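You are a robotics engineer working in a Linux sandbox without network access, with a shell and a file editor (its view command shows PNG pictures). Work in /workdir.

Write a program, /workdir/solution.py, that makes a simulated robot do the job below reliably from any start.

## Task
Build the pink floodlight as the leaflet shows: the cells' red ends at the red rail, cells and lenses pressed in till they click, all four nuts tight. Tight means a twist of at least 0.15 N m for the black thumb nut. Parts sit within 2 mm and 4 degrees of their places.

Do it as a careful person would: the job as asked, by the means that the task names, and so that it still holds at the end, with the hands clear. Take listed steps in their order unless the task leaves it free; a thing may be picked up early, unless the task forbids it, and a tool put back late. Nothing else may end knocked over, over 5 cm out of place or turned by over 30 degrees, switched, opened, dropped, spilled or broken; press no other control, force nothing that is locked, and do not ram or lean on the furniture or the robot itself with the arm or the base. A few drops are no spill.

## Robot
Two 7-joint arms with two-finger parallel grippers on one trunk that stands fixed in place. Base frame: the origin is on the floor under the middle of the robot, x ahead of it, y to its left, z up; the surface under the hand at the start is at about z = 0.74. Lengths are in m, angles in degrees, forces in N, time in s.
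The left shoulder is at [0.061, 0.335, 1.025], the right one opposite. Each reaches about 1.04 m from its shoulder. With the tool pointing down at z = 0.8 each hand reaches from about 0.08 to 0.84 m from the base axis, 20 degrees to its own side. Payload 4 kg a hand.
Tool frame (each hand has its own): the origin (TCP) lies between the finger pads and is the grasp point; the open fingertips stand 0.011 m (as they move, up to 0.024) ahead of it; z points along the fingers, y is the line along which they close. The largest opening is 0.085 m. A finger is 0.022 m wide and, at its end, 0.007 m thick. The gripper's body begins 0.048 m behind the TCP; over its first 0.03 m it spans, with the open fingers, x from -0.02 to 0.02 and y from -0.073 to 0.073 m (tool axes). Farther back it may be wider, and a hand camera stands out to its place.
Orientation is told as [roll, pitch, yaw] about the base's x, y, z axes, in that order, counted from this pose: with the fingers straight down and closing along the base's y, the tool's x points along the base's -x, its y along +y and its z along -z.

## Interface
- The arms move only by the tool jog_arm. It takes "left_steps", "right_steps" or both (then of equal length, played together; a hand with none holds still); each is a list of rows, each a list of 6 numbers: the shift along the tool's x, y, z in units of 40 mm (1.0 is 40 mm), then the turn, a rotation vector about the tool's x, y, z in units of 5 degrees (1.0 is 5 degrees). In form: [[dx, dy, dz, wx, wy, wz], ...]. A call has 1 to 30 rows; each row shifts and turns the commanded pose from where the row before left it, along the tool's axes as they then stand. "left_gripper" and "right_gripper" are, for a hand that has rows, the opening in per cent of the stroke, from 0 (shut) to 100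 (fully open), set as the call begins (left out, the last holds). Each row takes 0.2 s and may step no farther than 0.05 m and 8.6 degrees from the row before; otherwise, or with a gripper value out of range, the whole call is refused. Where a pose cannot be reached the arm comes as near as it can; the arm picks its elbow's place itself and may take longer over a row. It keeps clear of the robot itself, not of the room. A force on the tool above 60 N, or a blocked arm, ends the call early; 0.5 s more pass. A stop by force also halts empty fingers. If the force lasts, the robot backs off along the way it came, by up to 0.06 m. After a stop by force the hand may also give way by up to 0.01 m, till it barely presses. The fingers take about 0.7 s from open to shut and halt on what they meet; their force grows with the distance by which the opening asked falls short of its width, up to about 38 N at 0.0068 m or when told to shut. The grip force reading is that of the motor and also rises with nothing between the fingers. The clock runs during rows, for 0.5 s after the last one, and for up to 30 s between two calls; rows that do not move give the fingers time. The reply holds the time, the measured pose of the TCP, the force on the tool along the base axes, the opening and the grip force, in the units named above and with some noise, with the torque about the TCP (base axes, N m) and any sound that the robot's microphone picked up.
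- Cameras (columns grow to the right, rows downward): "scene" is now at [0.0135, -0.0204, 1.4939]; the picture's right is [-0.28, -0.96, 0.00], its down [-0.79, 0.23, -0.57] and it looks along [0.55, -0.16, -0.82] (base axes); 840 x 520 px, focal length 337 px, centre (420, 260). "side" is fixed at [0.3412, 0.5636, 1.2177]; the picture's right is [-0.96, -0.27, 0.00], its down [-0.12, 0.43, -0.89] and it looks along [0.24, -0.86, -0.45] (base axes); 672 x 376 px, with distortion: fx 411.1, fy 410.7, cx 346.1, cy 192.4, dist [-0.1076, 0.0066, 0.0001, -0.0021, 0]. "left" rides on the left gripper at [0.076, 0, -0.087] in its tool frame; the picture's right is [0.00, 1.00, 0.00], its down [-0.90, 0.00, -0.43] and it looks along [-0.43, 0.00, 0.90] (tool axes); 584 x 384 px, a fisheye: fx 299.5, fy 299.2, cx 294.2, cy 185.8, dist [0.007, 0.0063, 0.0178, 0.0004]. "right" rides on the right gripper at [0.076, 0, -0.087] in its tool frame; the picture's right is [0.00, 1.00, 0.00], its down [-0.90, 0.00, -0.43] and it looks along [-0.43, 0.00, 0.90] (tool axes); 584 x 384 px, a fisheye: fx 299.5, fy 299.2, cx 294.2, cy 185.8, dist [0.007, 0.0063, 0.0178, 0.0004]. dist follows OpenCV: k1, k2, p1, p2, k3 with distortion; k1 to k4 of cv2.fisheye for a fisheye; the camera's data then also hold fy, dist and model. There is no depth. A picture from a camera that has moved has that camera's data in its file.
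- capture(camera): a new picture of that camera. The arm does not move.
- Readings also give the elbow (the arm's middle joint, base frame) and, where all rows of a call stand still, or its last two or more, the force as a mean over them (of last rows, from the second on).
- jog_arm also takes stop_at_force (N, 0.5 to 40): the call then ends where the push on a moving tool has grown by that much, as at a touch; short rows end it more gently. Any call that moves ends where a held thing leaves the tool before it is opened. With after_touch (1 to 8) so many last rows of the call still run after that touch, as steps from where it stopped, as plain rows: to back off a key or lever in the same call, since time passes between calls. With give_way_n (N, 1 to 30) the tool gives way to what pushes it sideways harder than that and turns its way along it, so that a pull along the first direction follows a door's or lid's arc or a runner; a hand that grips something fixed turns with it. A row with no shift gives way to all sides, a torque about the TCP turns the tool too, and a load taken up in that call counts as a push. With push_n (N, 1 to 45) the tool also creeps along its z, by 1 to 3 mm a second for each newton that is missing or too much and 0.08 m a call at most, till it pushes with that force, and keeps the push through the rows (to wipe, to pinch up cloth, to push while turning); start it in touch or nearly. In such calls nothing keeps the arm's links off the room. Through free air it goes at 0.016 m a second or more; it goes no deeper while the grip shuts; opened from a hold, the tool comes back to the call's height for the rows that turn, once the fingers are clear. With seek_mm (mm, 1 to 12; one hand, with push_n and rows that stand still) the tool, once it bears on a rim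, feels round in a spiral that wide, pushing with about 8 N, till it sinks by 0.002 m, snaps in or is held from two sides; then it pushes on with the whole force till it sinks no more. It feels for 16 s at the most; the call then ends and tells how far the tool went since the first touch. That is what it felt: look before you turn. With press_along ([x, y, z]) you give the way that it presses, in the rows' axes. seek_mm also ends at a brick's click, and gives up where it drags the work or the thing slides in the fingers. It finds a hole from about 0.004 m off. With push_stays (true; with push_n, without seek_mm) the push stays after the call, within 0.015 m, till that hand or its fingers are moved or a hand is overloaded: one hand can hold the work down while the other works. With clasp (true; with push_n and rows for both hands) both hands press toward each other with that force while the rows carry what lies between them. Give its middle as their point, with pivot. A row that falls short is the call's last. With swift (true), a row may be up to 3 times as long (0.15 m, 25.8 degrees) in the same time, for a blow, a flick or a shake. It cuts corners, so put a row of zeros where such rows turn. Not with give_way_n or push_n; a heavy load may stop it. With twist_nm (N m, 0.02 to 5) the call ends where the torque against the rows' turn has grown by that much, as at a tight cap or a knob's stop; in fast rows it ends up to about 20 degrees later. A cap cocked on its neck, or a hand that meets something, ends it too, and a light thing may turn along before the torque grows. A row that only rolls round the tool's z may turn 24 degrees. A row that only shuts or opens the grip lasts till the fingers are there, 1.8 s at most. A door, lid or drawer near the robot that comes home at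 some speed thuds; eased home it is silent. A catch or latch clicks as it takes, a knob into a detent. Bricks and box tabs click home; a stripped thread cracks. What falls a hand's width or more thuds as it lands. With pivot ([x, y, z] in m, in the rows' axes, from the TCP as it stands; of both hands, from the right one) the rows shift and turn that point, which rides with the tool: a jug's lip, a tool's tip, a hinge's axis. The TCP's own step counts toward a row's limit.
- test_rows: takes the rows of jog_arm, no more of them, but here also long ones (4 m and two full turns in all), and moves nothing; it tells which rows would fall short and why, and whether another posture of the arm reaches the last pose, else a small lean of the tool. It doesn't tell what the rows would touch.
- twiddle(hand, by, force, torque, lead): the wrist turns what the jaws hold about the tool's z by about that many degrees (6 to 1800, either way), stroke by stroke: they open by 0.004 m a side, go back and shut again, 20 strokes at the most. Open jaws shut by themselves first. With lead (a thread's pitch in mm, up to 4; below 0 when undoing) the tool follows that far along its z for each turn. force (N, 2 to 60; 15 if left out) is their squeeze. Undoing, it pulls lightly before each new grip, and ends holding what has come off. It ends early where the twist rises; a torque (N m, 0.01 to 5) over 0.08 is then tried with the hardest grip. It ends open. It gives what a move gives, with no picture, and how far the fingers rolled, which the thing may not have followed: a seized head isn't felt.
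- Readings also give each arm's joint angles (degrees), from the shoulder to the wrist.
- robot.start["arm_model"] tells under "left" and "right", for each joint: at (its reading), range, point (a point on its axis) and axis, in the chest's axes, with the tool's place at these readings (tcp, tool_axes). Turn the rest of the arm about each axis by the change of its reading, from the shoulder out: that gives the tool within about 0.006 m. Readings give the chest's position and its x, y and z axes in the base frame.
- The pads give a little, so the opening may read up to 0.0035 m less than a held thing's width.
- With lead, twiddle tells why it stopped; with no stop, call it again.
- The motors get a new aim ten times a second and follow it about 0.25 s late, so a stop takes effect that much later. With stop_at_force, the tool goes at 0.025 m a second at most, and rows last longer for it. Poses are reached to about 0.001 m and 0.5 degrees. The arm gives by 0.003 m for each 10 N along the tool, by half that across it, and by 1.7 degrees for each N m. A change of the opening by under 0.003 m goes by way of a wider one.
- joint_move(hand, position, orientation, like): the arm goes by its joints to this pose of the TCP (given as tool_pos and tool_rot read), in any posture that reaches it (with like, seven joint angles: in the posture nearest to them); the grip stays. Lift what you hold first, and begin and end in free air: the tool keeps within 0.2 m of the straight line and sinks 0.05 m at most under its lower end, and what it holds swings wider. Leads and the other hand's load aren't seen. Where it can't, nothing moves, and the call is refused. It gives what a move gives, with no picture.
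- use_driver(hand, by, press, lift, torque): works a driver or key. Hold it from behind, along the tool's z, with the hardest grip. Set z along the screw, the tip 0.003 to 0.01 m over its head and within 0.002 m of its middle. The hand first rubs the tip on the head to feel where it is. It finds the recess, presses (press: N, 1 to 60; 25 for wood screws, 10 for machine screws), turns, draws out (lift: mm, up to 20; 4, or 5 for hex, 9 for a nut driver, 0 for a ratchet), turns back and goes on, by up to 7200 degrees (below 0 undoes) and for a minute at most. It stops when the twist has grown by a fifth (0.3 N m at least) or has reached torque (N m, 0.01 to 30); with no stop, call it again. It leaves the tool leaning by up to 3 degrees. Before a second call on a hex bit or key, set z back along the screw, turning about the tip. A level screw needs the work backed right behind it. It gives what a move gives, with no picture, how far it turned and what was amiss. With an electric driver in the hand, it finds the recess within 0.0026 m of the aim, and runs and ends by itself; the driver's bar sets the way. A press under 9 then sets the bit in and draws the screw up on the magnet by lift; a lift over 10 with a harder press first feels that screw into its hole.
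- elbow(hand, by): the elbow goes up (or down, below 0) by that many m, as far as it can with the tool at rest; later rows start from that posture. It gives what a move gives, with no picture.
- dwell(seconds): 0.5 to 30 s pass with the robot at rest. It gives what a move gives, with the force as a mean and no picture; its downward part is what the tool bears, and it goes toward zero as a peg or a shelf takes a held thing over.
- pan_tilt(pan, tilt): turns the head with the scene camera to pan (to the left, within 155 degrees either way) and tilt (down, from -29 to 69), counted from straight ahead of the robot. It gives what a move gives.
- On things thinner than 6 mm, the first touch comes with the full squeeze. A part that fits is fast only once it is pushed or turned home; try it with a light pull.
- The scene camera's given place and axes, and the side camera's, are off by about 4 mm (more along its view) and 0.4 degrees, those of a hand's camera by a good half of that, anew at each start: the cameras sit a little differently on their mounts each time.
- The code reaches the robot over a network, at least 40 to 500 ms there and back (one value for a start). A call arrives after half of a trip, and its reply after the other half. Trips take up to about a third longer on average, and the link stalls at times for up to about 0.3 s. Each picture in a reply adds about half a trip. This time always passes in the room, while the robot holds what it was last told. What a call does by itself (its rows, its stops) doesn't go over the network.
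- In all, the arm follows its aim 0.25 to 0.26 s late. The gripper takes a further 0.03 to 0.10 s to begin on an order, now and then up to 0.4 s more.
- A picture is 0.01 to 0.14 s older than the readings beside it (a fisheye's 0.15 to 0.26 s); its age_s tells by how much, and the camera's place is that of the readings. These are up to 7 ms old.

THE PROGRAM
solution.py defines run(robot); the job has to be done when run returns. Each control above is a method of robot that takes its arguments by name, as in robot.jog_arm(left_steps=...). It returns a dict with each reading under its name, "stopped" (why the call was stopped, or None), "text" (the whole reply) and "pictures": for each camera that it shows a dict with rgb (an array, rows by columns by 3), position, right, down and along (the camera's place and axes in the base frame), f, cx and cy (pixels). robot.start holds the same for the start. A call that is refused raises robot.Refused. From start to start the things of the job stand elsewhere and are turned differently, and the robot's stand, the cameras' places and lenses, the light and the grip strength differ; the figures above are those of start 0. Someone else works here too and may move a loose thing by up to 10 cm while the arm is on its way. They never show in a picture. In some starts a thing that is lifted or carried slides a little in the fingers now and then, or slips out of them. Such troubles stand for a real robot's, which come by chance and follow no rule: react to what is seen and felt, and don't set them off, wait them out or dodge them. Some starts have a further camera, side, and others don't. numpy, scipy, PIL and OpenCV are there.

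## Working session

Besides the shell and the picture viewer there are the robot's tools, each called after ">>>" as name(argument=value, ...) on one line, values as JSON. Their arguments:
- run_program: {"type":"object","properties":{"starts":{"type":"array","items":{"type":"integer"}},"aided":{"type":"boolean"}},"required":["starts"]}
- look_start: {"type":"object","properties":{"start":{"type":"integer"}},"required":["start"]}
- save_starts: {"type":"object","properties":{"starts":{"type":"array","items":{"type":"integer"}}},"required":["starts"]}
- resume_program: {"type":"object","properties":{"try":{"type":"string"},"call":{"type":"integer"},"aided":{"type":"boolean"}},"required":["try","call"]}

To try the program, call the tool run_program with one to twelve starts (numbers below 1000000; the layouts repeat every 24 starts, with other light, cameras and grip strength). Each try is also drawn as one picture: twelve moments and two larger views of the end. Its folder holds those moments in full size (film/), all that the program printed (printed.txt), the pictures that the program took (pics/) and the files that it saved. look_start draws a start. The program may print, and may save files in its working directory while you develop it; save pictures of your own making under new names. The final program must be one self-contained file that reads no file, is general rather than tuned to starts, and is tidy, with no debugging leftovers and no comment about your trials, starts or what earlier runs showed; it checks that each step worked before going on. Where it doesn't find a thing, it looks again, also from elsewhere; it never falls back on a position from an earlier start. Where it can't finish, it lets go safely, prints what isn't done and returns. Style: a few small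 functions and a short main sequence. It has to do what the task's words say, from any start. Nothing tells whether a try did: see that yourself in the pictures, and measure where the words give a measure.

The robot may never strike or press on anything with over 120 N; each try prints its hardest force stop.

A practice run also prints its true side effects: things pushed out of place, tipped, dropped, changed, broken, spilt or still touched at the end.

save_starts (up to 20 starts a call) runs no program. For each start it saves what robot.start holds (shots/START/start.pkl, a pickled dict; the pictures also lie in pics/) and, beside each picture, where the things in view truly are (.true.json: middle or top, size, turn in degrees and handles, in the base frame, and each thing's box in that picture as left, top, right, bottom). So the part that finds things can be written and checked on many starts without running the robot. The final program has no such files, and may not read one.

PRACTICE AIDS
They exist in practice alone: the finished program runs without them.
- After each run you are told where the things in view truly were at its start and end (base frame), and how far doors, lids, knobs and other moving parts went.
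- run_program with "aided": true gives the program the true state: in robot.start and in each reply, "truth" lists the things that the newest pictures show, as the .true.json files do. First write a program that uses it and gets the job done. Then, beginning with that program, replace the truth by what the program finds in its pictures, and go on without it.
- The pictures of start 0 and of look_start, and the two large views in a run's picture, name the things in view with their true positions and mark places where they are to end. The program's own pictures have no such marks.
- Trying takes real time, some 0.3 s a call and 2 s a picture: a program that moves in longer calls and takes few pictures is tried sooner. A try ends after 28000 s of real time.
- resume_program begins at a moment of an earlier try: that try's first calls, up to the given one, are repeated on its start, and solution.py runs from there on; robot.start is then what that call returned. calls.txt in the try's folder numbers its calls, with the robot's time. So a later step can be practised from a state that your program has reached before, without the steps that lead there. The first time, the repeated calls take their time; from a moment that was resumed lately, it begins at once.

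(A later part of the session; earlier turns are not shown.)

```bash
cd /workdir && cat src/1_parts.py src/2_vision.py
```

```text
"""Builds the pink floodlight: cells, lamp board, lenses, filter, frame, thumb nuts.

The head camera finds the parts roughly. The hand cameras, calibrated on the
lenses, measure them by fitting their outlines: on the bench, in the fingers
and in the case. Poses are 4x4 matrices in the base frame, in metres.
"""
from collections import namedtuple
from contextlib import contextmanager, suppress
from functools import lru_cache
from itertools import chain, islice, product, takewhile

import cv2
import numpy as np
from numpy.linalg import inv, norm
from scipy import ndimage
from scipy.optimize import least_squares
from scipy.spatial.transform import Rotation

MM = 0.001
UP = np.array([0.0, 0.0, 1.0])
BENCH = 0.74                    # the height of the bench
TRAVEL = BENCH + 0.122          # the TCP's height on its way between places


class Failed(Exception):
    """A step did not work."""


@contextmanager
def attempt():
    """Surrounds a step that is tried again if it fails."""
    try:
        yield
    except Failed as trouble:
        print(f'{trouble}; trying again')


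# ---------------------------------------------------------------- geometry

def pose(place=(0, 0, 0), yaw=0.0, pitch=0.0, roll=0.0):
    T = np.eye(4)
    T[:3, :3] = Rotation.from_euler('xyz', [roll, pitch, yaw], degrees=True).as_matrix()
    T[:3, 3] = place
    return T


def nudge(x):
    """The small motion of x[:3] millimetres and the rotation vector x[3:6] in degrees."""
    T = np.eye(4)
    T[:3, :3] = cv2.Rodrigues(np.radians(np.array(x[3:6], float)))[0]
    T[:3, 3] = np.multiply(x[:3], MM)
    return T


def apply(T, points):
    return np.asarray(points) @ T[:3, :3].T + T[:3, 3]


def raised(T, height):
    return pose(height * UP) @ T


def above(T, height=TRAVEL):
    return raised(T, height - T[2, 3])


def foot(T):
    return above(T, BENCH)[:3, 3]


def turned(T, rotvec):
    """T turned about its own origin by a rotation vector in base axes (radians)."""
    T = T.copy()
    T[:3, :3] = cv2.Rodrigues(np.array(rotvec, float))[0] @ T[:3, :3]
    return T


def wrap(angle, period=360):
    return (angle + period / 2) % period - period / 2


def heading(vector):
    return np.degrees(np.arctan2(vector[1], vector[0]))


def laid_flat(T):
    return pose(foot(T), heading(T[:3, 0]))


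def unit(vector):
    return vector / (norm(vector) + 1e-12)


def angle_between(a, b):
    return np.degrees(np.arccos(np.clip(unit(a) @ unit(b), -1, 1)))


def apart(A, B):
    """The level distance between two poses."""
    return norm(A[:2, 3] - B[:2, 3])


# ---------------------------------------------------------------- the parts

# A tone is a typical colour and the mix of r, g, b that drops at its outline.
GREY = np.array([1, 1, 1]) / 3
TONES = {'dark': ((50, 50, 54), -GREY), 'black': ((12, 12, 12), -1.5 * GREY),
         'dot': ((110, 130, 145), -GREY), 'glass': ((180, 198, 215), GREY),
         'white': ((205, 205, 200), GREY), 'steel': ((150, 150, 155), GREY),
         'mat': ((105, 120, 116), GREY), 'red': ((175, 40, 40), (1, -0.7, -0.1)),
         'pink': ((175, 55, 130), (0.7, -0.55, 0.1)), 'blue': ((45, 120, 185), (-0.7, 0, 0.7)),
         'green': ((45, 115, 65), (-1, 1, 0)), 'yellow': ((210, 180, 50), (0.3, 0.3, -0.8))}

# A shape is a convex body. It hides the outlines of shapes in its own and in lower layers.
# The two mouths of a hole show only where they overlap.
Shape = namedtuple('Shape', 'points tone layer traced mouth', defaults=(0, True, False))

# top: the height of the face seen from above. period: the turn after which it looks the same.
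# grips: (turn of the fingers' closing line from the part's y, width there, reluctance).
# floor: how low the fingertips may reach. entry: the height over its seat at which it
# first can touch. press: the force that clicks it in. twist: the turn that starts its thread.
Part = namedtuple('Part', 'name shapes top period grips floor entry press twist',
                  defaults=((), 0, 0, 0, 0))


def slab(a, b, low, high, r=0.0, at=(0, 0)):
    """The corners of a box with half sides a and b and corner radius r, given in mm."""
    t = np.radians(np.arange(0, 91, 15))
    arc = np.c_[a - r + r * np.cos(t), b - r + r * np.sin(t)]
    rim = np.vstack([arc * sign for sign in product((1, -1), (1, -1))]) + at
    return np.unique([(x, y, z) for x, y in rim for z in (low, high)], axis=0) * MM


def drum(r, low, high, at=(0, 0)):
    return slab(r, r, low, high, r, at)


def roller(r, start, end):
    """A cylinder that lies along x."""
    return apply(pose((0, 0, r * MM), pitch=90), drum(r, start, end))


BAYS = [(0, -38), (0, 38), (0, 0)]
SOCKETS = list(product((24, -24), (0, 40, -40)))
STUDS = list(product((42, -42), (-86, 86)))
MIDDLE = [(0, 0)]
SEAT = {'cell': 8, 'board': 28, 'lens': 30, 'filter': 49, 'frame': 56, 'nut': 67}
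THREAD_PITCH, THREAD_LENGTH = 1 * MM, 6 * MM


def lamp(at):
    return [Shape(drum(14, 2, 2, at), 'dark', 1, False), Shape(drum(7, 2.3, 2.3, at), 'white', 2),
            Shape(drum(2.8, 2.3, 2.3, at), 'yellow', 3)]


RIB = Shape(slab(6, 28, 2, 17), 'steel', 4, False)
CELL = Part('cell', [Shape(roller(8.8, -32.3, 17), 'blue'), Shape(roller(8.9, 18, 31), 'red')],
            12 * MM, 360, [(0, 18 * MM, 0)], 3 * MM, 18 * MM, 13)
BOARD = Part('board', [Shape(slab(47, 67, 0, 2, 3), 'green'), RIB, *sum(map(lamp, SOCKETS), [])],
             2 * MM, 180, [(90, 12 * MM, 0), (0, 56 * MM, 2)], 8.3 * MM, 29 * MM)
LENS = Part('lens', [Shape(drum(10.9, 16.8, 16.8), 'glass'), Shape(drum(3.4, 18.4, 18.4), 'dot', 1)],
            18.4 * MM, 0, [(0, 21.6 * MM, 0)], 8.7 * MM, 7 * MM, 10)
FILTER = Part('filter', [Shape(slab(51, 71, 0, 2.7, 3), 'pink')],
              3 * MM, 180, [(90, 6 * MM, 0), (0, 48 * MM, 2)], 4.3 * MM, 8 * MM)
FRAME = Part('frame', [Shape(slab(56, 97.8, 0, 5, 9), 'dark'),
                       *[Shape(slab(42, 62, z, z), 'mat', 1, mouth=True) for z in (2, 5)],
                       Shape(slab(55, 6, 5, 22), 'dark', 2, False)],
             5 * MM, 180, [(0, 12 * MM, 0)], 7.5 * MM, 15 * MM)
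NUT = Part('nut', [Shape(drum(12.6, 6.5, 16.5), 'dark'), Shape(drum(3.6, 16.6, 16.6), 'black', 1)],
           16.6 * MM, 0, [(0, 24 * MM, 0)], 4 * MM, 4 * MM, twist=30)


def extent(part):
    return max(norm(shape.points[:, :2], axis=1).max() for shape in part.shapes)


def is_plate(part):
    """Whether the part is large enough to hide the case."""
    return extent(part) > 0.05


def rolled(T, angle):
    """The pose of a cell at T after a turn about its own axis."""
    return T @ pose(9 * MM * UP, roll=angle) @ pose(-9 * MM * UP)


def tipped(shapes, pitch, pivot=(0, 0, 0)):
    """The pose in which the shapes, tipped about a point, just touch the ground below it."""
    T = pose(pitch=pitch) @ inv(pose(pivot))
    return raised(T, -min(apply(T, shape.points)[:, 2].min() for shape in shapes))


def toppled(part, pitches, *shapes):
    """The forms in which a round part comes to rest when its top has fallen towards x."""
    def form(pitch):
        T = tipped(shapes, pitch, 11.5 * MM * UP)
        return part._replace(shapes=[shape._replace(points=apply(T, shape.points)) for shape in shapes],
                             period=0 if pitch == 180 else 360, floor=2 * MM)

    return [form(pitch) for pitch in pitches]


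TOPPLED = {'lens': toppled(LENS, (90, 180), Shape(drum(10.5, 12.5, 17.2), 'glass', traced=False),
                           Shape(np.vstack([drum(9.4, 0, 0), drum(10.9, 3, 12.5)]), 'white')),
           'nut': toppled(NUT, (62, 90, 180), Shape(drum(12.6, 6.3, 16.5), 'dark'),
                          Shape(drum(8.3, 0, 6.3), 'dark'))}


def outgrown(part, margin=8):
    """A convex body that holds the whole part, with a margin in mm."""
    a, b, top = abs(np.vstack([shape.points for shape in part.shapes])).max(axis=0) / MM
    return slab(a + margin, b + margin, 0, top, margin if part.period else a + margin)


def seat_of(part, at=(0, 0)):
    """The pose of a part at its place, in the case's frame."""
    return pose(np.multiply((*at, SEAT[part.name]), MM))


def seated(part, at, layer, shapes=None, **changes):
    """The shapes of a part at its place in the case, raised by so many layers."""
    return [shape._replace(points=apply(seat_of(part, at), shape.points),
                           layer=shape.layer + layer, **changes) for shape in shapes or part.shapes]


def assembly(fitted):
    """The case as it looks with the parts in it; fitted tells the filled places by part name."""
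    body = [slab(56, 76, 0, 55.6, 5.6)] + [drum(7.9, 0, 56, at) for at in STUDS]
    walls = [Shape(points, 'dark') for points in body]
    backdrop = [Shape(points, 'dark', 0, False) for points in body]
    if fitted['frame']:
        shapes = backdrop + [shape._replace(tone='pink') if shape.mouth else shape
                             for shape in seated(FRAME, (0, 0), 0)]
        shapes += sum((seated(NUT, at, 4, traced=False) for at in fitted['nut']), [])
    elif fitted['filter']:
        shapes = walls + seated(FILTER, (0, 0), 1, traced=False)
    elif fitted['board']:
        lamps = sum((lamp(at) for at in SOCKETS if at not in fitted['lens']), [])
        shapes = (backdrop if lamps else walls) + [Shape(slab(42, 62, 30, 30), 'green', 1, False)]
        shapes += seated(BOARD, (0, 0), 1, [RIB] + lamps)
        shapes += sum((seated(LENS, at, 6, traced=bool(lamps)) for at in fitted['lens']), [])
    else:
        shapes = walls + [Shape(slab(4.6, 56.1, 3.6, 23.7, at=(39.5, 0)), 'red', 1),
                          Shape(slab(2, 70, 27, 49, at=(50, 0)), 'dark', 2, False)]
        shapes += sum((seated(CELL, at, 1, traced=False) for at in fitted['cell']), [])
    fins = Shape(slab(58, 66, 5, 44), 'dark', 0, False)
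    return Part('case', shapes + [fins], 56 * MM, 360)


def tip_length(gap):
    """How far the fingertips stand ahead of the TCP at this opening."""
    return np.interp(gap, [0.02, 0.04, 0.06, 0.085], [0.0242, 0.0225, 0.0186, 0.011])


def gripper_bodies(gap):
    """The fingers, their links and the palm as convex bodies in the tool frame."""
    g, tip = gap / 2 / MM, tip_length(gap) / MM
    pad = slab(11, 3.5, tip - 38, tip - 1, at=(0, g + 4))
    back = np.vstack([slab(7, 2, tip - 8, tip - 8, at=(0, g + 8)),
                      slab(7, 5, tip - 40, tip - 20, at=(0, g + 11))])
    links = np.vstack([slab(17, 12, tip - 52, tip - 43, at=(0, g + 21)),
                       slab(19, 26, -70, -70, at=(0, 40))])
    side = [pad, back, links]
    return side + [body * (1, -1, 1) for body in side] + [slab(36, 45, -80, -68)]


# ---------------------------------------------------------------- seeing

def camera_pose(picture):
    T = np.eye(4)
    T[:3] = np.column_stack([picture[key] for key in ('right', 'down', 'along', 'position')])
    return T


class View:
    """A picture, the pose of its camera and a mask of what is hidden in it."""

    def __init__(self, picture, camera, tool=None):
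        self.rgb = np.asarray(picture['rgb'], np.float32)
        self.camera, self.tool = camera, tool
        self.focal = np.array([picture['f'], picture.get('fy', picture['f'])])
        self.centre = np.array([picture['cx'], picture['cy']])
        self.fisheye = picture.get('model') == 'fisheye'
        self.dist = picture.get('dist', np.zeros(5))
        self.hidden = np.zeros(self.rgb.shape[:2], np.uint8)

    def pixels(self, points):
        local = (np.asarray(points) - self.camera[:3, 3]) @ self.camera[:3, :3]
        side, depth = norm(local[..., :2], axis=-1) + 1e-12, np.maximum(local[..., 2], 1e-3)
        if self.fisheye:
            r, terms = np.arctan2(side, depth), self.dist
        else:
            r, terms = side / depth, self.dist[:2]
        r = r * (1 + sum(k * r ** (2 * i + 2) for i, k in enumerate(terms)))
        return self.centre + self.focal * local[..., :2] * (r / side)[..., None]

    def flat(self, points):
        """Where a pinhole camera would show the points: straight edges stay straight."""
        local = (points - self.camera[:3, 3]) @ self.camera[:3, :3]
        return self.focal * local[:, :2] / np.maximum(local[:, 2:], 2e-3)

    def outline(self, body):
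        """The corners on the outline of a convex body, points along it, and their tangents."""
        order = cv2.convexHull(self.flat(body).astype(np.float32), returnPoints=False)[:, 0]
        corners = body[np.append(order, order[0])]
        run = np.r_[0, np.cumsum(norm(np.diff(self.pixels(corners), axis=0), axis=1) + 1e-6)]
        count = int(np.clip(run[-1] / 4, 20, 300))
        at = np.interp((np.arange(count) + 0.5) / count * run[-1], run, np.arange(len(run)))
        tangents = np.diff(corners, axis=0)[at.astype(int)]
        return corners, corners[at.astype(int)] + tangents * (at % 1)[:, None], tangents

    def hide(self, bodies):
        for body in bodies:
            polygon = self.pixels(self.outline(body)[1]).round().astype(np.int32)
            cv2.fillPoly(self.hidden, [polygon], 1)
            cv2.polylines(self.hidden, [polygon], True, 1, 5)

    def shows(self, pixels):
        pixels = np.float32(pixels).reshape(-1, pixels.shape[-2], 2)
        clear = np.pad(1 - self.hidden[3:-3, 3:-3], 3)
        return cv2.remap(clear, pixels, None, cv2.INTER_NEAREST).squeeze() > 0

    def from_above(self, middle, span, step):
        """The picture laid onto a level plane: its colours, places and what is in view."""
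        x, y = [np.arange(-half, half, step) for half in np.broadcast_to(span, 2)]
        places = np.stack(np.meshgrid(x, y, [0.0], indexing='ij'), -1)[:, :, 0] + middle
        pixels = np.float32(self.pixels(places))
        blur = max(0.3, 0.4 * step * self.focal[0] / norm(middle - self.camera[:3, 3]))
        rgb = cv2.remap(cv2.GaussianBlur(self.rgb, (0, 0), blur), pixels, None, cv2.INTER_LINEAR)
        return rgb, places, self.shows(pixels)


def contrasts(rgb):
    """Brightness and two colour differences, on a scale that the light's strength only shifts."""
    mix = [[0.33, 1.0, -0.6], [0.34, -1.0, -0.6], [0.33, 0.0, 1.2]]
    return np.float32(np.log(np.float32(rgb) + 20) @ mix)


def sketch(part, yaw, slant, step):
    """The part on the mat, as View.from_above shows it to a camera that looks along slant."""
    half = int((extent(part) + 7 * MM) / step)
    image = np.full((6 * half + 3, 6 * half + 3, 3), TONES['mat'][0], np.uint8)
    for shape in sorted(part.shapes, key=lambda shape: shape.layer):
        points = apply(pose(yaw=yaw), shape.points)
        level = points[:, :2] - (points[:, 2:] - part.top) * slant[:2] / slant[2]
        corners = np.int32((level[:, ::-1] / step * 3 + 3 * half + 1).round())
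        cv2.fillConvexPoly(image, cv2.convexHull(corners), TONES[shape.tone][0])
    return cv2.resize(image, (2 * half + 1,) * 2, interpolation=cv2.INTER_AREA)


def likeness(image, model, mask):
    """How well the masked model correlates with the image at each place; faint matches count less."""
    def sweep(image, kernel=np.float32(mask)):
        return cv2.matchTemplate(image, kernel, cv2.TM_CCORR)

    model = (model - model[mask].mean(axis=0)) * mask[..., None]
    match, power = sweep(image, model), (model ** 2).sum()
    spread = sweep((image ** 2).sum(axis=-1)) - sum(sweep(one) ** 2 for one in cv2.split(image)) / mask.sum()
    return match / np.sqrt(power * np.maximum(spread, power / 4))


def detect(view, part, place, span, least=0.45):
    """Rough poses of all that looks like the part within span of a place: [(score, pose)], best first."""
    size = extent(part)
    step = np.clip(size / 20, 1.2 * MM, 3 * MM)
    slant = place + part.top * UP - view.camera[:3, 3]
    rgb, places, seen = view.from_above(place + part.top * UP, np.add(span, size + 0.01), step)
    if not seen.any():
        return []
    rgb[~seen] = np.median(rgb[seen], axis=0)
    image, blur = contrasts(rgb), max(0.5, 0.8 * norm(slant) / view.focal[0] / step)
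    yaws, scores = np.arange(0, max(part.period, 1), 6), []
    for yaw in yaws:
        drawing = sketch(part, yaw, slant, step)
        near = ndimage.distance_transform_edt((drawing == drawing[0, 0]).all(axis=-1)) < 9 * MM / step
        model = contrasts(cv2.GaussianBlur(drawing, (0, 0), blur))
        scores.append(np.pad(likeness(image, model, near), len(model) // 2))
    best, turn, found = np.max(scores, axis=0), np.argmax(scores, axis=0), []
    best[(abs(places - place)[..., :2] > span).any(axis=-1)] = 0
    while best.max() > least and len(found) < 12:
        at = np.unravel_index(best.argmax(), best.shape)
        found.append((best[at], pose(places[at] - part.top * UP, yaws[turn[at]])))
        best[norm(places - places[at], axis=-1) < max(0.018, 0.6 * size)] = 0
    return found


def inside(polygon, points, margin):
    """Which points lie in a closed convex polygon that is grown by margin."""
    sides = np.diff(polygon, axis=0)
    outward = sides[:, ::-1] * (1, -1) / (norm(sides, axis=1, keepdims=True) + 1e-9)
    return (((points[:, None] - polygon[:-1]) * outward).sum(axis=2) < margin).all(axis=1)


Edges = namedtuple('Edges', 'view tone points normals pixels sought')


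def find_edges(view, part, T, reach):
    """Seeks the picture's edges within reach pixels of the outlines of the part at T."""
    outlines = [view.outline(apply(T, shape.points)) for shape in part.shapes]
    polygons = [view.flat(corners) for corners, _, _ in outlines]
    offsets, found = np.arange(-reach - 1.5, reach + 1.6, 0.2), []
    for shape, (_, points, tangents) in zip(part.shapes, outlines):
        if not shape.traced:
            continue
        pixels = view.pixels(points)
        keep = view.shows(pixels)
        for other, polygon in zip(part.shapes, polygons):
            if other is not shape and other.layer >= shape.layer:
                keep &= inside(polygon, view.flat(points), 1.5) == (shape.mouth and other.mouth)
        if not keep.any():
            continue
        points, pixels = points[keep], pixels[keep]
        normals = (view.pixels(points + 0.01 * tangents[keep]) - pixels)[:, ::-1] * (1, -1)
        normals /= norm(normals, axis=1, keepdims=True) + 1e-12
        across = np.float32(pixels[:, None] + normals[:, None] * offsets[:, None])
        profile = cv2.remap(view.rgb, across, None, cv2.INTER_CUBIC, borderMode=cv2.BORDER_REPLICATE)
        drop = -5 * ndimage.gaussian_filter1d(profile @ TONES[shape.tone][1], 3, order=1, mode='nearest')
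        peaks = (drop == ndimage.maximum_filter1d(drop, 5)) & (abs(offsets) <= reach) & (drop > 2.5)
        merit = drop * peaks * view.shows(across) * np.exp(-0.5 * (offsets / reach) ** 2)
        hit = merit.max(axis=1) > 0
        found.append(Edges(view, shape.tone, apply(inv(T), points[hit]), normals[hit],
                           across[hit, merit.argmax(axis=1)[hit]], len(points)))
    return found


def misfit(edges, T):
    return ((edges.view.pixels(apply(T, edges.points)) - edges.pixels) * edges.normals).sum(axis=1)


def agreement(found, T):
    """The share of the outlines at which the pictures show an edge; each tone counts alike."""
    shares = []
    for tone in {edges.tone for edges in found}:
        alike = [edges for edges in found if edges.tone == tone]
        met = sum((abs(misfit(edges, T)) < 1.0).sum() for edges in alike)
        shares.append(met / max(10, sum(edges.sought for edges in alike)))
    return np.mean(shares) if shares else 0.0


def fit(views, part, guess, doubt, reach=8, axes=None):
    """Fits the part's outlines to the views and returns its pose and their agreement.

    doubt tells how far the guess may be off along and about the given axes (mm, degrees).
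    """
    axes = guess if axes is None else axes
    local, scale, x = inv(axes) @ guess, np.append(doubt, 0.3), np.zeros(7)

    def posed(x):
        return axes @ nudge(x * scale) @ local

    def errors(x):
        return np.concatenate([misfit(edges, posed(x)) for edges in found]) + x[6] * scale[6]

    for radius in (reach, max(2, 0.6 * reach), max(2, 0.3 * reach), 1.5):
        found = [edges for view in views for edges in find_edges(view, part, posed(x), radius)]
        if sum(len(edges.points) for edges in found) < 8:
            return guess, 0.0
        now = errors(x)
        slopes = np.column_stack([(errors(x + 1e-3 * d) - now) / 1e-3 for d in np.eye(7)])
        change = np.zeros(7)
        for width in np.geomspace(radius, radius / 4, 8):
            weights = 1 / (1 + ((now + slopes @ change) / width) ** 2) / (0.1 + 0.003 * len(now))
            change = -np.linalg.solve(slopes.T * weights @ slopes + np.eye(7), slopes.T * weights @ now + x)
        x = x + change
    return posed(x), agreement(found, posed(x))


LYING = (5, 5, 0.1, 0.1, 0.1, 5)       # doubts for a part that lies flat
TRAY = 10 * MM                          # the height at which cells rest on their tray


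def measure(views, part, guess):
    """Fits a part that lies on the mat; a cell may also rest on its tray or lean on it."""
    if part is not CELL:
        return fit(views, part, guess, LYING)
    T, quality = free = fit(views, part, guess, (5, 5, 4, 0, 6, 5))
    slope = T[2, 0] if abs(T[2, 0]) > 0.11 else 0.0
    lift = 32.3 * MM * abs(slope)
    rest = np.clip(round((T[2, 3] - lift - BENCH) / TRAY), 0, 1) * TRAY
    T = pose(foot(T) + (rest + lift) * UP, heading(T[:3, 0]), -np.degrees(np.arcsin(slope)))
    resting = fit(views, part, T, (3, 3, 0.1 + 5 * abs(slope), 0, 10 * abs(slope), 2), 5)
    return free if len(views) > 1 and quality > resting[1] + 0.15 else resting


def distinct(fits, least=0.6):
    """The poses of the good ones among the fits, each thing once, best first."""
    found = []
    for T, quality in sorted(fits, key=lambda result: -result[1]):
        if quality > least and all(apart(T, other) > 0.017 for other in found):
            found.append(T)
    return found


def recognise(view, part, place, span):
    """The fitted poses of all parts of this kind that lie on the mat within span of a place."""
    return distinct(measure([view], part, rough) for _, rough in detect(view, part, place, span, 0.35))


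def recognise_fallen(views, part, place, span):
    """As recognise, but from several views, for parts that may lie tilted or on top of things."""
    fits = []
    for height in (0, 0.02, 0.04, 0.06):
        for _, T in detect(views[0], part, place + height * UP, span, 0.3):
            for reach in (min(24, extent(part) / MM), 12, 6):
                T, quality = fit(views, part, T, (10, 10, 15, 10 * (part is not CELL), 10, 10), reach)
            fits.append((T, quality))
    return distinct(fits, 0.6 if is_plate(part) else 0.82)


def clearance_map(view, middle, span, step, ignore=()):
    """For each place on the bench, the distance to the nearest thing that is not bare mat.

    ignore lists bodies that are taken to be bare mat.
    """
    rgb, places, seen = view.from_above(middle, span, step)
    image = contrasts(cv2.GaussianBlur(rgb, (0, 0), 0.8))
    greyish = seen & (norm(image[..., 1:] - contrasts(TONES['mat'][0])[1:], axis=-1) < 0.2)
    off = image - np.median(image[greyish if greyish.any() else seen], axis=0)
    bare = ~seen | (abs(off[..., 0]) < 0.33) & (norm(off[..., 1:], axis=-1) < 0.12)
    for body in ignore:
        polygon = view.flat(view.outline(body)[0])
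        bare |= inside(polygon, view.flat(places.reshape(-1, 3)), 0).reshape(bare.shape)
    return places, ndimage.distance_transform_edt(np.pad(bare, 1))[1:-1, 1:-1] * step
```

```bash
cd /workdir && cat src/3_arm.py
```

```text
# ---------------------------------------------------------------- the arms

FINGERS_DOWN = np.diag([-1.0, 1, -1, 1])
MOUNT = np.array([[0, -0.9026, -0.4305, 0.076], [1, 0, 0, 0],
                  [0, -0.4305, 0.9026, -0.087], [0, 0, 0, 1]])
HAND_LENGTH, ARM_LENGTH = 0.3095, 0.726     # TCP to wrist; wrist to shoulder at the most
WRIST_RANGE = 158                           # roll either way from its middle
LEAN_RANGE = (-32, 46)                      # with the camera down and with it up
WIDE = 0.085
ROW_UNITS = np.array([40, 40, 40, 5, 5, 5])     # mm and degrees
STILL = [[0.0] * 6]


def decompose(T):
    """A tool pose as its tilt from upright (a rotation vector) and its yaw."""
    tilt = unit(np.cross(-UP, T[:3, 2])) * np.radians(angle_between(-UP, T[:3, 2]))
    return tilt, heading(-turned(T, -tilt)[:3, 0])


def variances(mm, degrees):
    return np.diag(np.repeat([mm * MM, np.radians(degrees)], 3) ** 2)


def cut_short(reply):
    return reply['stopped'] or 'out of reach' in reply['text']


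def jog(rows, gap=None, **options):
    """Plays rows ({arm: rows}) together, with the fingers set to gap; tells if a force stopped it."""
    count = max(map(len, rows.values()))
    for first in range(0, count, 30):
        for arm, own in rows.items():
            options[arm.name + '_steps'] = (own + STILL * (count - len(own)))[first:first + 30]
            if gap is not None:
                options[arm.name + '_gripper'] = float(min(100, 100 * gap / WIDE))
        reply = arm.robot.jog_arm(**options)
        for arm in rows:
            arm.follow(options, reply)
        if cut_short(reply):
            break
    return bool(reply['stopped'])


class Arm:
    """One arm: tool is the measured pose of its hand, aim the commanded one."""

    def __init__(self, robot, name):
        self.robot, self.name = robot, name
        self.side = 1 if name == 'left' else -1
        self.shoulder = np.array([0.0615, self.side * 0.3352, 1.025])
        self.mount = MOUNT
        self.load = 0.0             # the width of what the fingers hold
        self.spot = None            # the place over which they last held something
        self.clicks = 0             # parts heard to click in, less those heard to pop out
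        self.read(robot.start)
        self.aim_anew(self.tool)

    def aim_anew(self, T):
        self.aim, self.doubt = T, variances(0.35, 0.09)

    def read(self, reply):
        roll, pitch, yaw = reply[self.name + '_tool_rot']
        self.tool = pose(reply[self.name + '_tool_pos'], yaw, pitch, roll) @ FINGERS_DOWN
        self.gap = reply[self.name + '_finger_gap']
        self.force, self.moment = reply[self.name + '_ft_force'], reply[self.name + '_moment']
        heard = str(reply.get('heard'))
        self.clicks += heard.count('snap') - heard.count('pop')

    def follow(self, call, reply):
        """Takes in the outcome of a jog."""
        self.read(reply)
        start = self.aim
        for row in call[self.name + '_steps']:
            self.aim = self.aim @ nudge(row * ROW_UNITS)
        if cut_short(reply):
            self.aim_anew(self.tool)
        elif 'twist_nm' in call:
            self.aim = above(self.aim, self.tool[2, 3])
        elif not np.allclose(self.aim, start):
            self.correct_aim((self.aim - start)[:3, 3], 0.7 if 'stop_at_force' in call else 1.5)
        if self.load:
            self.spot = foot(self.tool)
            if self.gap < self.load - 4 * MM or 'left the tool' in str(reply['stopped']):
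                self.load = 0.0
                raise Failed(f'a part slipped out of the {self.name} hand')

    def correct_aim(self, travel, scatter):
        """Rows are relative, so errors in the aim add up; a Kalman filter weighs in the readings."""
        lever = np.eye(6)
        lever[:3, 3:] = np.cross(travel, np.eye(3))
        self.doubt = lever @ self.doubt @ lever.T
        turn = Rotation.from_matrix((self.tool @ inv(self.aim))[:3, :3]).as_rotvec()
        miss = np.r_[(self.tool - self.aim)[:3, 3], turn]
        if norm(miss[:3]) < 5 * MM:
            gain = self.doubt @ inv(self.doubt + variances(scatter, 0.18))
            self.aim = pose(gain[:3] @ miss) @ turned(self.aim, gain[3:] @ miss)
            self.doubt = self.doubt - gain @ self.doubt

    def span(self, T):
        """From the shoulder to the wrist, with the tool at T."""
        return T[:3, 3] - HAND_LENGTH * T[:3, 2] - self.shoulder

    def roll(self, T):
        """The wrist's turn from the middle of its range, with the tool at T."""
        return wrap(decompose(T)[1] - heading(self.span(T)) - 180)

    def strain(self, T):
        """How awkward the pose is for this arm; infinite where it cannot get there."""
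        length, roll, lean = norm(self.span(T)), abs(self.roll(T)), 90 - angle_between(UP, T[:3, 0])
        if length > ARM_LENGTH or roll > WRIST_RANGE or not LEAN_RANGE[0] < lean < LEAN_RANGE[1]:
            return np.inf
        return max(0, (length - 0.70) / 0.02) ** 2 + (roll / 140) ** 4 + roll / 900

    def facing(self, place, shift, roll=0.0, lean=0.0):
        """The tool pointed at a place and then shifted, leaning back as far as the reach asks."""
        bearing = heading(place - self.shoulder)
        hand = pose(yaw=180 + roll) @ FINGERS_DOWN @ pose(pitch=lean) @ pose(shift)
        for back in range(0, 50, 5):
            T = pose(place, bearing, -back) @ hand
            if norm(self.span(T)) < ARM_LENGTH:
                return T
        raise Failed(f'the {self.name} hand cannot reach there')

    def path(self, T, goal, step):
        """Poses from T to the goal that turn the wrist the way round that it can go."""
        first, last = [np.r_[P[:3, 3], decompose(P)[0], heading(self.span(P)) + 180 + self.roll(P)]
                       for P in (T, goal)]
        way = last - first
        count = int(max(norm(way[:3]) / step, (np.degrees(norm(way[3:6])) + abs(way[6])) / 8.4)) + 1
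        return [turned(pose(at[:3], at[6]) @ FINGERS_DOWN, at[3:6])
                for at in np.linspace(first, last, count + 1)[1:]]

    def rows(self, *goals, step=0.045):
        """Rows through the goals, rounded as the robot rounds them."""
        T, rows = self.aim, []
        for goal in goals:
            for ahead in self.path(T, goal, step):
                change = inv(T) @ ahead
                turn = Rotation.from_matrix(change[:3, :3]).as_rotvec(degrees=True)
                row = np.r_[(change[:3, 3] / MM).round(1), turn.round(2)]
                rows.append((row / ROW_UNITS).tolist())
                T = T @ nudge(row)
        return rows

    def head_for(self, *goals, step=0.045, gap=None, **options):
        """Goes through the goals as far as it gets; tells whether a force stopped it."""
        return jog({self: self.rows(*goals, step=step) + STILL * 2}, gap, **options)

    def move(self, *goals, **options):
        self.head_for(*goals, **options)
        if norm((self.tool - goals[-1])[:3, 3]) > 0.012:
            raise Failed(f'the {self.name} hand did not get to its place')

    def feel(self, goal, force, step=2.5 * MM):
        """Goes slowly, which also makes the arm exact, till it meets this force; tells if it did."""
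        return self.head_for(goal, step=step, stop_at_force=force)

    def grip(self, gap):
        jog({self: STILL}, gap)

    def holds_fast(self):
        """Pulls lightly at the held part; tells whether it resists."""
        rest = above(self.aim, self.tool[2, 3])
        jog({self: self.rows(raised(rest, 3 * MM), step=MM) + STILL * 5})
        pull = -self.force[2]
        self.move(rest, step=MM)
        return pull > 2

    def let_go(self, slack=8 * MM):
        self.load = 0.0
        self.grip(self.gap + slack)
        self.head_for(raised(self.aim, 0.015), step=6 * MM)
        self.rise()

    def rise(self):
        if self.aim[2, 3] < TRAVEL - 3 * MM:
            self.head_for(above(self.aim), step=0.025)

    def park(self):
        """Takes the hand out of the head camera's view and out of the other hand's way."""
        place = [0.40, self.side * 0.47, 1.0]
        rest = pose(place, 180) @ FINGERS_DOWN
        if norm(self.tool[:3, 3] - place) > 0.01:
            self.head_for(rest)
            with suppress(self.robot.Refused):      # this only sets the elbow right
                self.read(self.robot.joint_move(hand=self.name, position=place, orientation=[0, 0, 180],
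                                                like=[0, 20, 0, 90, 0, 70, 0]))
                self.aim_anew(rest)

    def look(self):
        picture = self.robot.capture(camera=self.name)['pictures'][self.name]
        view = View(picture, self.tool @ self.mount, self.tool)
        view.hide([apply(self.tool, body) for body in gripper_bodies(self.gap)])
        return view

    def calibrate(self, place):
        """Finds how the camera sits on the hand, from several views of the lenses round a place."""
        lenses, sights = [], []
        for roll, lean, aside in ((-120, 0, 0.07), (-70, 22, -0.06), (-20, 0, 0.08),
                                  (20, 25, -0.08), (70, 22, 0.06), (120, 0, -0.07)):
            jog({self: self.rows(self.facing(place, (0, aside, -0.125), roll, lean)) + STILL * 5}, WIDE)
            view = self.look()
            for T in recognise(view, LENS, place, 0.11):
                top = apply(T, (0, 0, 17 * MM))
                if all(norm(top - lens) > 0.018 for lens in lenses):
                    lenses.append(top)
                sights.append((view, norm(top - lenses, axis=1).argmin(), view.pixels(top)))
        if len(sights) < len(lenses) + 4:
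            raise Failed(f'the {self.name} camera sees too few lenses to be calibrated')

        def errors(x):
            tops = lenses + np.pad(x[6:].reshape(-1, 2), ((0, 0), (0, 1))) * MM
            for view, _, _ in sights:
                view.camera = view.tool @ MOUNT @ nudge(x)
            misses = [(view.pixels(tops[i]) - pixel) / 0.4 for view, i, pixel in sights]
            return np.concatenate(misses + [x[:6] / (3, 3, 3, 0.3, 0.3, 0.3)])

        x = least_squares(errors, np.zeros(6 + 2 * len(lenses)), loss='soft_l1').x
        self.mount = MOUNT @ nudge(least_squares(errors, x, loss='cauchy', f_scale=2).x)


# ---------------------------------------------------------------- choosing a grip

SLACK = 12 * MM                 # how much wider than a part the fingers open to take it

# hold is the tool's pose in the part's frame; source and goal are poses of the part.
Plan = namedtuple('Plan', 'cost arm width hold source goal')


def alike(T, period):
    """The poses in which a part looks as it does at T."""
    return [T @ pose(yaw=yaw) for yaw in range(0, 360, period or 15)]


def grasps(part):
    """All ways to hold the part: (cost, width, tool pose in the part's frame)."""
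    for (turn, width, cost), flip, lean in product(part.grips, (0, 180), range(-24, 31, 3)):
        sine, cosine = np.sin(np.radians(lean)), np.cos(np.radians(lean))
        back = tip_length(width) + (11 * abs(sine) - 5) * MM / cosine
        upright = pose((part.floor + 5 * MM) * UP, turn + flip) @ FINGERS_DOWN
        yield cost + (lean / 10) ** 2, width, upright @ pose(pitch=lean) @ pose((0, 0, -back))


@lru_cache
def hand_points(gap):
    """Points spread over the gripper and its camera, in the tool frame."""
    bodies = gripper_bodies(gap) + [slab(24, 24, -115, -78, at=(80, 0))]
    mixes = [(body[:, None] * share + body * (1 - share)).reshape(-1, 3)
             for body, share in product(bodies, (0.25, 0.5))]
    return np.unique(np.vstack(mixes).round(3), axis=0)


def clearance(points, case):
    """How near the points come to the case's walls and studs."""
    local = abs(apply(inv(case), points)) / MM
    boxes = (((53, 0, 0), (5, 76, 56)), ((0, 72, 0), (56, 4, 56)), ((42, 86, 0), (9, 9, 70)))
    return min(norm(np.maximum(abs(local - middle) - half, 0), axis=-1).min() for middle, half in boxes) * MM


def choose_grip(arms, part, sources, goals, hindrance=lambda tool, width: 0):
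    """The easiest way to bring the part from one of the sources to one of the goals, or None."""
    def easiest(poses, extra=lambda tool, width: 0):
        tools = [T @ hold for T in poses]
        costs = [arm.strain(above(tool)) for tool in tools]
        costs = [c + extra(tool, width) if c < least else c for c, tool in zip(costs, tools)]
        return min(costs), poses[np.argmin(costs)]

    best, least = None, np.inf
    for (cost, width, hold), arm in product(sorted(grasps(part), key=lambda way: way[0]), arms):
        leaving, goal = easiest(goals)
        if cost + leaving < least:
            taking, start = easiest(sources, hindrance)
            if cost + leaving + taking < least:
                least = cost + leaving + taking
                best = Plan(least, arm, width, hold, start, goal)
    return best
```

```bash
cd /workdir && sed -n 1,300p src/4_job.py
```

```text
# ---------------------------------------------------------------- finding things

AREA = (0.19, 0.47)     # half sides of the stretch of bench on which the parts lie
SIDES = [(0, 0, 0), (-0.03, 0.055, 0), (-0.03, -0.055, 0)]     # shifts for three views of one place


class Bench:
    """The two arms and what is known about the work."""

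    def __init__(self, robot):
        self.robot = robot
        self.arms = [Arm(robot, 'left'), Arm(robot, 'right')]
        self.middle = np.array([0.62, 0.0, BENCH])
        self.case = self.overview = None
        self.holder = None          # the arm that last held a part
        self.troubled = set()       # the kinds of part with which something has gone wrong
        self.fitted = {name: [] for name in SEAT}
        self.depths = dict.fromkeys(STUDS, 0.0)     # how far each nut has been screwed down
        self.tight = set()

    def use(self, arm):
        """Parks every hand but this one."""
        for other in self.arms:
            if other is not arm:
                other.rise()
                other.park()
        return arm

    def survey(self):
        self.use(None)
        picture = self.robot.capture(camera='scene')['pictures']['scene']
        self.overview = View(picture, camera_pose(picture))
        return self.overview

    def peer(self, place, distance, arm=None):
        """A view from about straight above a place, by the given hand or the nearer one."""
        arm = self.use(arm or min(self.arms, key=lambda arm: norm(place - arm.shoulder)))
        tool = arm.facing(place, (-0.01, 0, -distance), -heading(place - arm.shoulder), 15)
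        arm.rise()
        arm.head_for(tool, gap=None if arm.load else WIDE)
        return arm.look()

    def sightings(self, part):
        """Rough poses of the loose part: from the head first, then from the hands over the bench."""
        def loose(view, place, span):
            return [T for _, T in detect(view, part, place, span) if not self.in_case(part, T, view)]

        yield from loose(self.survey(), self.middle, AREA)
        for across, ahead in product((0.25, -0.25, 0.75, -0.75), (-0.5, 0.5)):
            place = self.middle + (ahead * AREA[0], across * AREA[1], 0)
            yield from loose(self.peer(place, 0.22), place, np.multiply(AREA, (0.55, 0.28)))

    def track(self, view, fitted=None):
        """Measures the case anew; tells whether the view shows it about where it was."""
        T, quality = fit([view], assembly(fitted or self.fitted), self.case, (3, 3, 0.1, 0.1, 0.1, 3), 6)
        if quality > 0.5:
            self.case = laid_flat(T)
        return quality > 0.5

    def find_case(self, arm=None):
        """Looks for the case where it last was, then all over the bench."""
        last, case = self.case, assembly(self.fitted)
        if last is not None and self.track(self.peer(foot(last), 0.15, arm)):
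            return
        for rough in chain([last] * (last is not None), self.sightings(case)):
            view = self.peer(foot(rough), 0.2, arm)
            for _, T in detect(view, case, foot(rough), 0.05, 0.35):
                if self.fitted['board'] and T[:3, 0] @ last[:3, 0] < 0:
                    T = T @ pose(yaw=180)       # with its rail covered it looks alike both ways round
                self.case, quality = measure([view], case, T)
                if quality > 0.6 and self.track(self.peer(foot(self.case), 0.15, arm)):
                    return
        self.case = last
        raise Failed('the case was not found')

    def calibrate(self):
        lenses = [T[:3, 3] for T in islice(self.sightings(LENS), 4)]
        if not lenses:
            raise Failed('no lens was found')
        for arm in self.arms:
            self.use(arm).calibrate(np.median(lenses, axis=0))

    def over_case(self, T):
        return (abs((inv(self.case) @ T)[:2, 3]) < (0.06, 0.095)).all()

    def in_case(self, part, T, view):
        """Whether what a view shows as a part at T on the mat may sit higher up, in the case."""
        if self.case is None or part.name not in SEAT:
            return False
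        ray = view.camera[:3, 3] - T[:3, 3] - part.top * UP
        return self.over_case(T) or self.over_case(pose(ray * SEAT[part.name] * MM / ray[2]) @ T)

    def unclicked(self):
        """How many of the cells and lenses in the case are not clicked in."""
        return len(self.fitted['cell'] + self.fitted['lens']) - sum(arm.clicks for arm in self.arms)

    def free_places(self, radius, ignore=()):
        """Places with bare mat all round, those that both hands reach well first."""
        places, room = clearance_map(self.overview, self.middle, (0.2, 0.45), 3 * MM, ignore)
        places = places[::5, ::5][room[::5, ::5] > radius]
        return sorted(places, key=lambda place: max(norm(place - arm.shoulder) for arm in self.arms))


def examine(bench, plan, part):
    """Measures the part from two sides, trying others where it gleams: its pose and a view, or None."""
    arm, T, views = bench.use(plan.arm), plan.source, []
    tool = plan.source @ plan.hold
    inward = -unit(arm.span(tool))
    aside = np.copysign(0.06, inward @ tool[:3, 1]) * tool[:3, 1]
    for shift in (aside + 0.012 * inward, np.zeros(3), -0.05 * tool[:3, 0], -aside):
        arm.head_for(above(pose(foot(T) - foot(plan.source) + shift) @ tool), gap=WIDE)
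        view = arm.look()
        found = [other for other in recognise(view, part, foot(T), 0.015 if views else 0.04)
                 if not bench.in_case(part, other, view)]
        if found:
            T = min(found, key=lambda other: apart(other, T))
            views.append(view)
        elif not detect(view, part, foot(T), 0.04, 0.3):
            return None
        if len(views) == 2:
            T, quality = measure(views, part, T)
            return (T, view) if quality > 0.35 else None
    return None


# ---------------------------------------------------------------- moving parts

def plan_move(bench, part, T, goals, view=None):
    """Plans the way to a goal or, where no grip serves both ends, to a better place on the mat."""
    crowded = view is not None and part.name in TOPPLED     # small parts may lie close together
    if crowded:
        own = apply(T, drum(15, 0, 19))
        places, room = clearance_map(view, foot(T), 0.06, 1.5 * MM, [own])

    def hindrance(tool, width):
        cost = max(0, 8 - clearance(apply(tool, hand_points(width + SLACK)), bench.case) / MM) ** 2 / 2
        if crowded:
            tips = apply(tool, slab(8, (width + SLACK) / 2 / MM + 4, 20, 20))
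            cells = ((tips - places[0, 0])[:, :2] / (1.5 * MM)).astype(int)
            cost += max(0, 10 - room[tuple(cells.T)].min() / MM) ** 2 / 10
        return cost

    plan = choose_grip(bench.arms, part, alike(T, part.period), goals, hindrance)
    if plan and plan.cost < 7:
        return plan
    for place in bench.free_places(extent(part) + 0.012, [apply(T, outgrown(part))])[:12]:
        stops = [S for S in alike(pose(place), 30) if angle_between(S[:3, 0], bench.case[:3, 0]) < 65]
        first = choose_grip(bench.arms, part, alike(T, part.period), stops, hindrance)
        second = first and choose_grip(bench.arms, part, alike(first.goal, part.period), goals)
        if second and (not plan or second.cost + 3 < plan.cost):
            return first
    return plan


def take(bench, plan, part):
    """Grips the part after a last look at it; returns its pose in the tool's frame."""
    arm, tool = bench.use(plan.arm), plan.source @ plan.hold
    back = unit(UP - tool[2, 1] * tool[:3, 1])
    near = pose(0.025 * back) @ tool
    arm.move(above(near, max(TRAVEL, near[2, 3] + 0.03)), near, gap=plan.width + SLACK)
    T, quality = fit([arm.look()], part, plan.source, (1.5, 1.5, 0.1, 0.1, 0.1, 1))
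    if quality < 0.25:
        raise Failed(f'the {part.name} is no longer where it was')
    tool = T @ plan.hold
    arm.move(pose(0.021 * back) @ tool, step=3 * MM)
    arm.feel(tool, 5, 3 * MM)
    if arm.tool[2, 3] > tool[2, 3] + 4 * MM:
        raise Failed(f'a finger met something beside the {part.name}')
    held = inv(plan.hold)
    held[:3, 3] = (inv(arm.tool) @ T)[:3, 3] * (1, 0, 1)
    arm.grip(0)
    if abs(arm.gap - plan.width) > 3.5 * MM:
        arm.let_go()
        raise Failed(f'the fingers missed the {part.name}')
    bench.holder, arm.load = arm, arm.gap
    return held


def identify(bench, part, T):
    """Looks at a round part from three sides; returns the form that it has, its pose and a view."""
    views = [bench.peer(foot(T) + shift, 0.12) for shift in SIDES]
    best, least = (part, T), 0.65
    for form in [part] + TOPPLED[part.name]:
        for _, rough in detect(views[0], form, foot(T), 0.03, 0.3)[:1]:
            fitted, quality = measure(views, form, rough)
            quality += 0.25 * (form is part)        # an upright lens has the same outline as one on its head
            if quality > least:
                best, least = (form, fitted), quality
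    return *best, views[0]


def stand_up(bench, part, T):
    """Sets a toppled lens or nut on its foot, most of a quarter turn at a time; returns its pose."""
    for _ in range(6):
        form, T, view = identify(bench, part, T)
        if form is part:
            break
        places = [place for place in bench.free_places(0.04) if clearance(place, bench.case) > 0.09]
        goals = [pose(place, yaw) @ tipped(form.shapes, -68) for place in places[:6] for yaw in (-90, 90)]
        plan = goals and plan_move(bench, form, T, goals, view)
        if not plan:
            raise Failed(f'the toppled {part.name} cannot be gripped')
        held = take(bench, plan, form)
        carry(bench, plan.arm, form, held, plan.goal)
        set_down(plan.arm, plan.goal @ inv(held))
        T = laid_flat(plan.goal)
    return T


def fetch(bench, part, goals):
    """Finds a loose part of this kind and grips it; returns the plan and its pose in the hand."""
    for rough in bench.sightings(part):
        if part.name in bench.troubled and part.name in TOPPLED:
            rough = stand_up(bench, part, rough)
        plan = plan_move(bench, part, rough, goals)
        seen = plan and examine(bench, plan, part)
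        plan = seen and plan_move(bench, part, seen[0], goals, seen[1])
        if plan:
            return plan, take(bench, plan, part)
    raise Failed(f'no {part.name} was found within reach')


def carry(bench, arm, part, held, goal):
    """Carries the part low over the mat, and lifts it higher only where the case is near."""
    def is_clear(T):
        return (clearance(apply(T, hand_points(round(arm.gap, 3))), bench.case) > 0.01
                and clearance(foot(T @ held), bench.case) > extent(part) + 0.02)

    low, tool = raised(arm.aim, 0.04), goal @ inv(held)
    way = [low] + arm.path(low, above(tool, low[2, 3]), 0.01)
    clear = list(takewhile(is_clear, way))
    if len(clear) == len(way):
        arm.move(low, way[-1], step=0.025)
    else:
        last, high = (clear or way[:1])[-1], max(TRAVEL, low[2, 3] + 0.035)
        arm.move(low, last, above(last, high), above(tool, high), step=0.025)


def regard(bench, arm, part, held):
    """Looks at the part in the fingers; returns its pose there and whether the case seems in place."""
    view, T = arm.look(), arm.tool @ held
    axes = pose(T[:3, 3] - arm.tool[:3, 3]) @ arm.tool
    kept = fit([view], part, T, (2, 0.3, 0.3, 0.2, 0.3, 0.5), 8, axes)
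    slid = fit([view], part, T, (4, 0.3, 4, 0.2, 8, 0.5), 14, axes)
    if slid[1] > max(0.55 if part.period else 0.85, kept[1] + 0.35):
        T = slid[0]
    elif kept[1] > 0.4:
        T = kept[0]
    view.hide([apply(T, outgrown(part, 1))])
    return inv(arm.tool) @ T, is_plate(part) or bench.track(view)


def click_in(arm, part, tool, clicks):
    """Presses till one more click is heard; tells whether the part is fast."""
    for force in (part.press, 1.7 * part.press):
        if arm.clicks == clicks:
            arm.feel(raised(arm.aim, -25 * MM), force)
    if apart(arm.tool, tool) > 2 * MM:
        arm.move(pose((foot(tool) - foot(arm.tool)) / 2) @ arm.aim, step=2 * MM)
    return arm.clicks > clicks or arm.holds_fast()


def start_thread(arm, part, held):
    """Presses the nut on its stud and turns it a little; tells whether its thread has taken."""
    nut = raised(arm.aim, -1.5 * MM) @ held
    arm.move(*[nut @ pose(yaw=-angle) @ inv(held) for angle in range(0, part.twist + 1, 5)])
    return arm.holds_fast()


def lower(arm, part, tool, held):
    """Lowers the part till it bears and makes it fast there; tells whether it went in."""
    clicks = arm.clicks
    touched = arm.feel(raised(tool, -5 * MM), 4)
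    height = arm.tool[2, 3] - tool[2, 3]
    if part.press:
        return (arm.clicks > clicks or height < part.entry / 2) and click_in(arm, part, tool, clicks)
    if part.twist:
        return touched and start_thread(arm, part, held)
    return touched and abs(height) < 1.8 * MM


def insert(bench, plan, part, held):
    """Sets the held part into its place, searching round it if need be, and lets go."""
    arm, seat = plan.arm, inv(bench.case) @ plan.goal @ pose(yaw=part.twist / 2)
    gripped, (held, in_place) = held, regard(bench, arm, part, held)
    if not part.period and norm((held - gripped)[:3, 3]) > 1.2 * MM:
        raise Failed(f'the {part.name} has shifted in the fingers')
    if not in_place:
        bench.find_case(arm)
        arm.move(above(bench.case @ seat @ inv(held)))
    for dx, dy in [(0, 0), *sorted(product((0, -1, 1), repeat=2), key=norm)]:
        arm.move(raised(bench.case @ seat @ inv(held), part.entry + 0.012), step=0.025)
        held, _ = regard(bench, arm, part, held)
        tool = bench.case @ pose((dx * MM, dy * MM, 0)) @ seat @ inv(held)
        arm.move(raised(tool, part.entry + 6 * MM), step=2.5 * MM)
        if lower(arm, part, tool, held):
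            return arm.let_go(3.4 * MM if part.press else 8 * MM)
        if arm.tool[2, 3] > tool[2, 3] + part.entry + 4 * MM:
            raise Failed(f'something is in the way of the {part.name}')
    raise Failed(f'the {part.name} does not go into its place')
```

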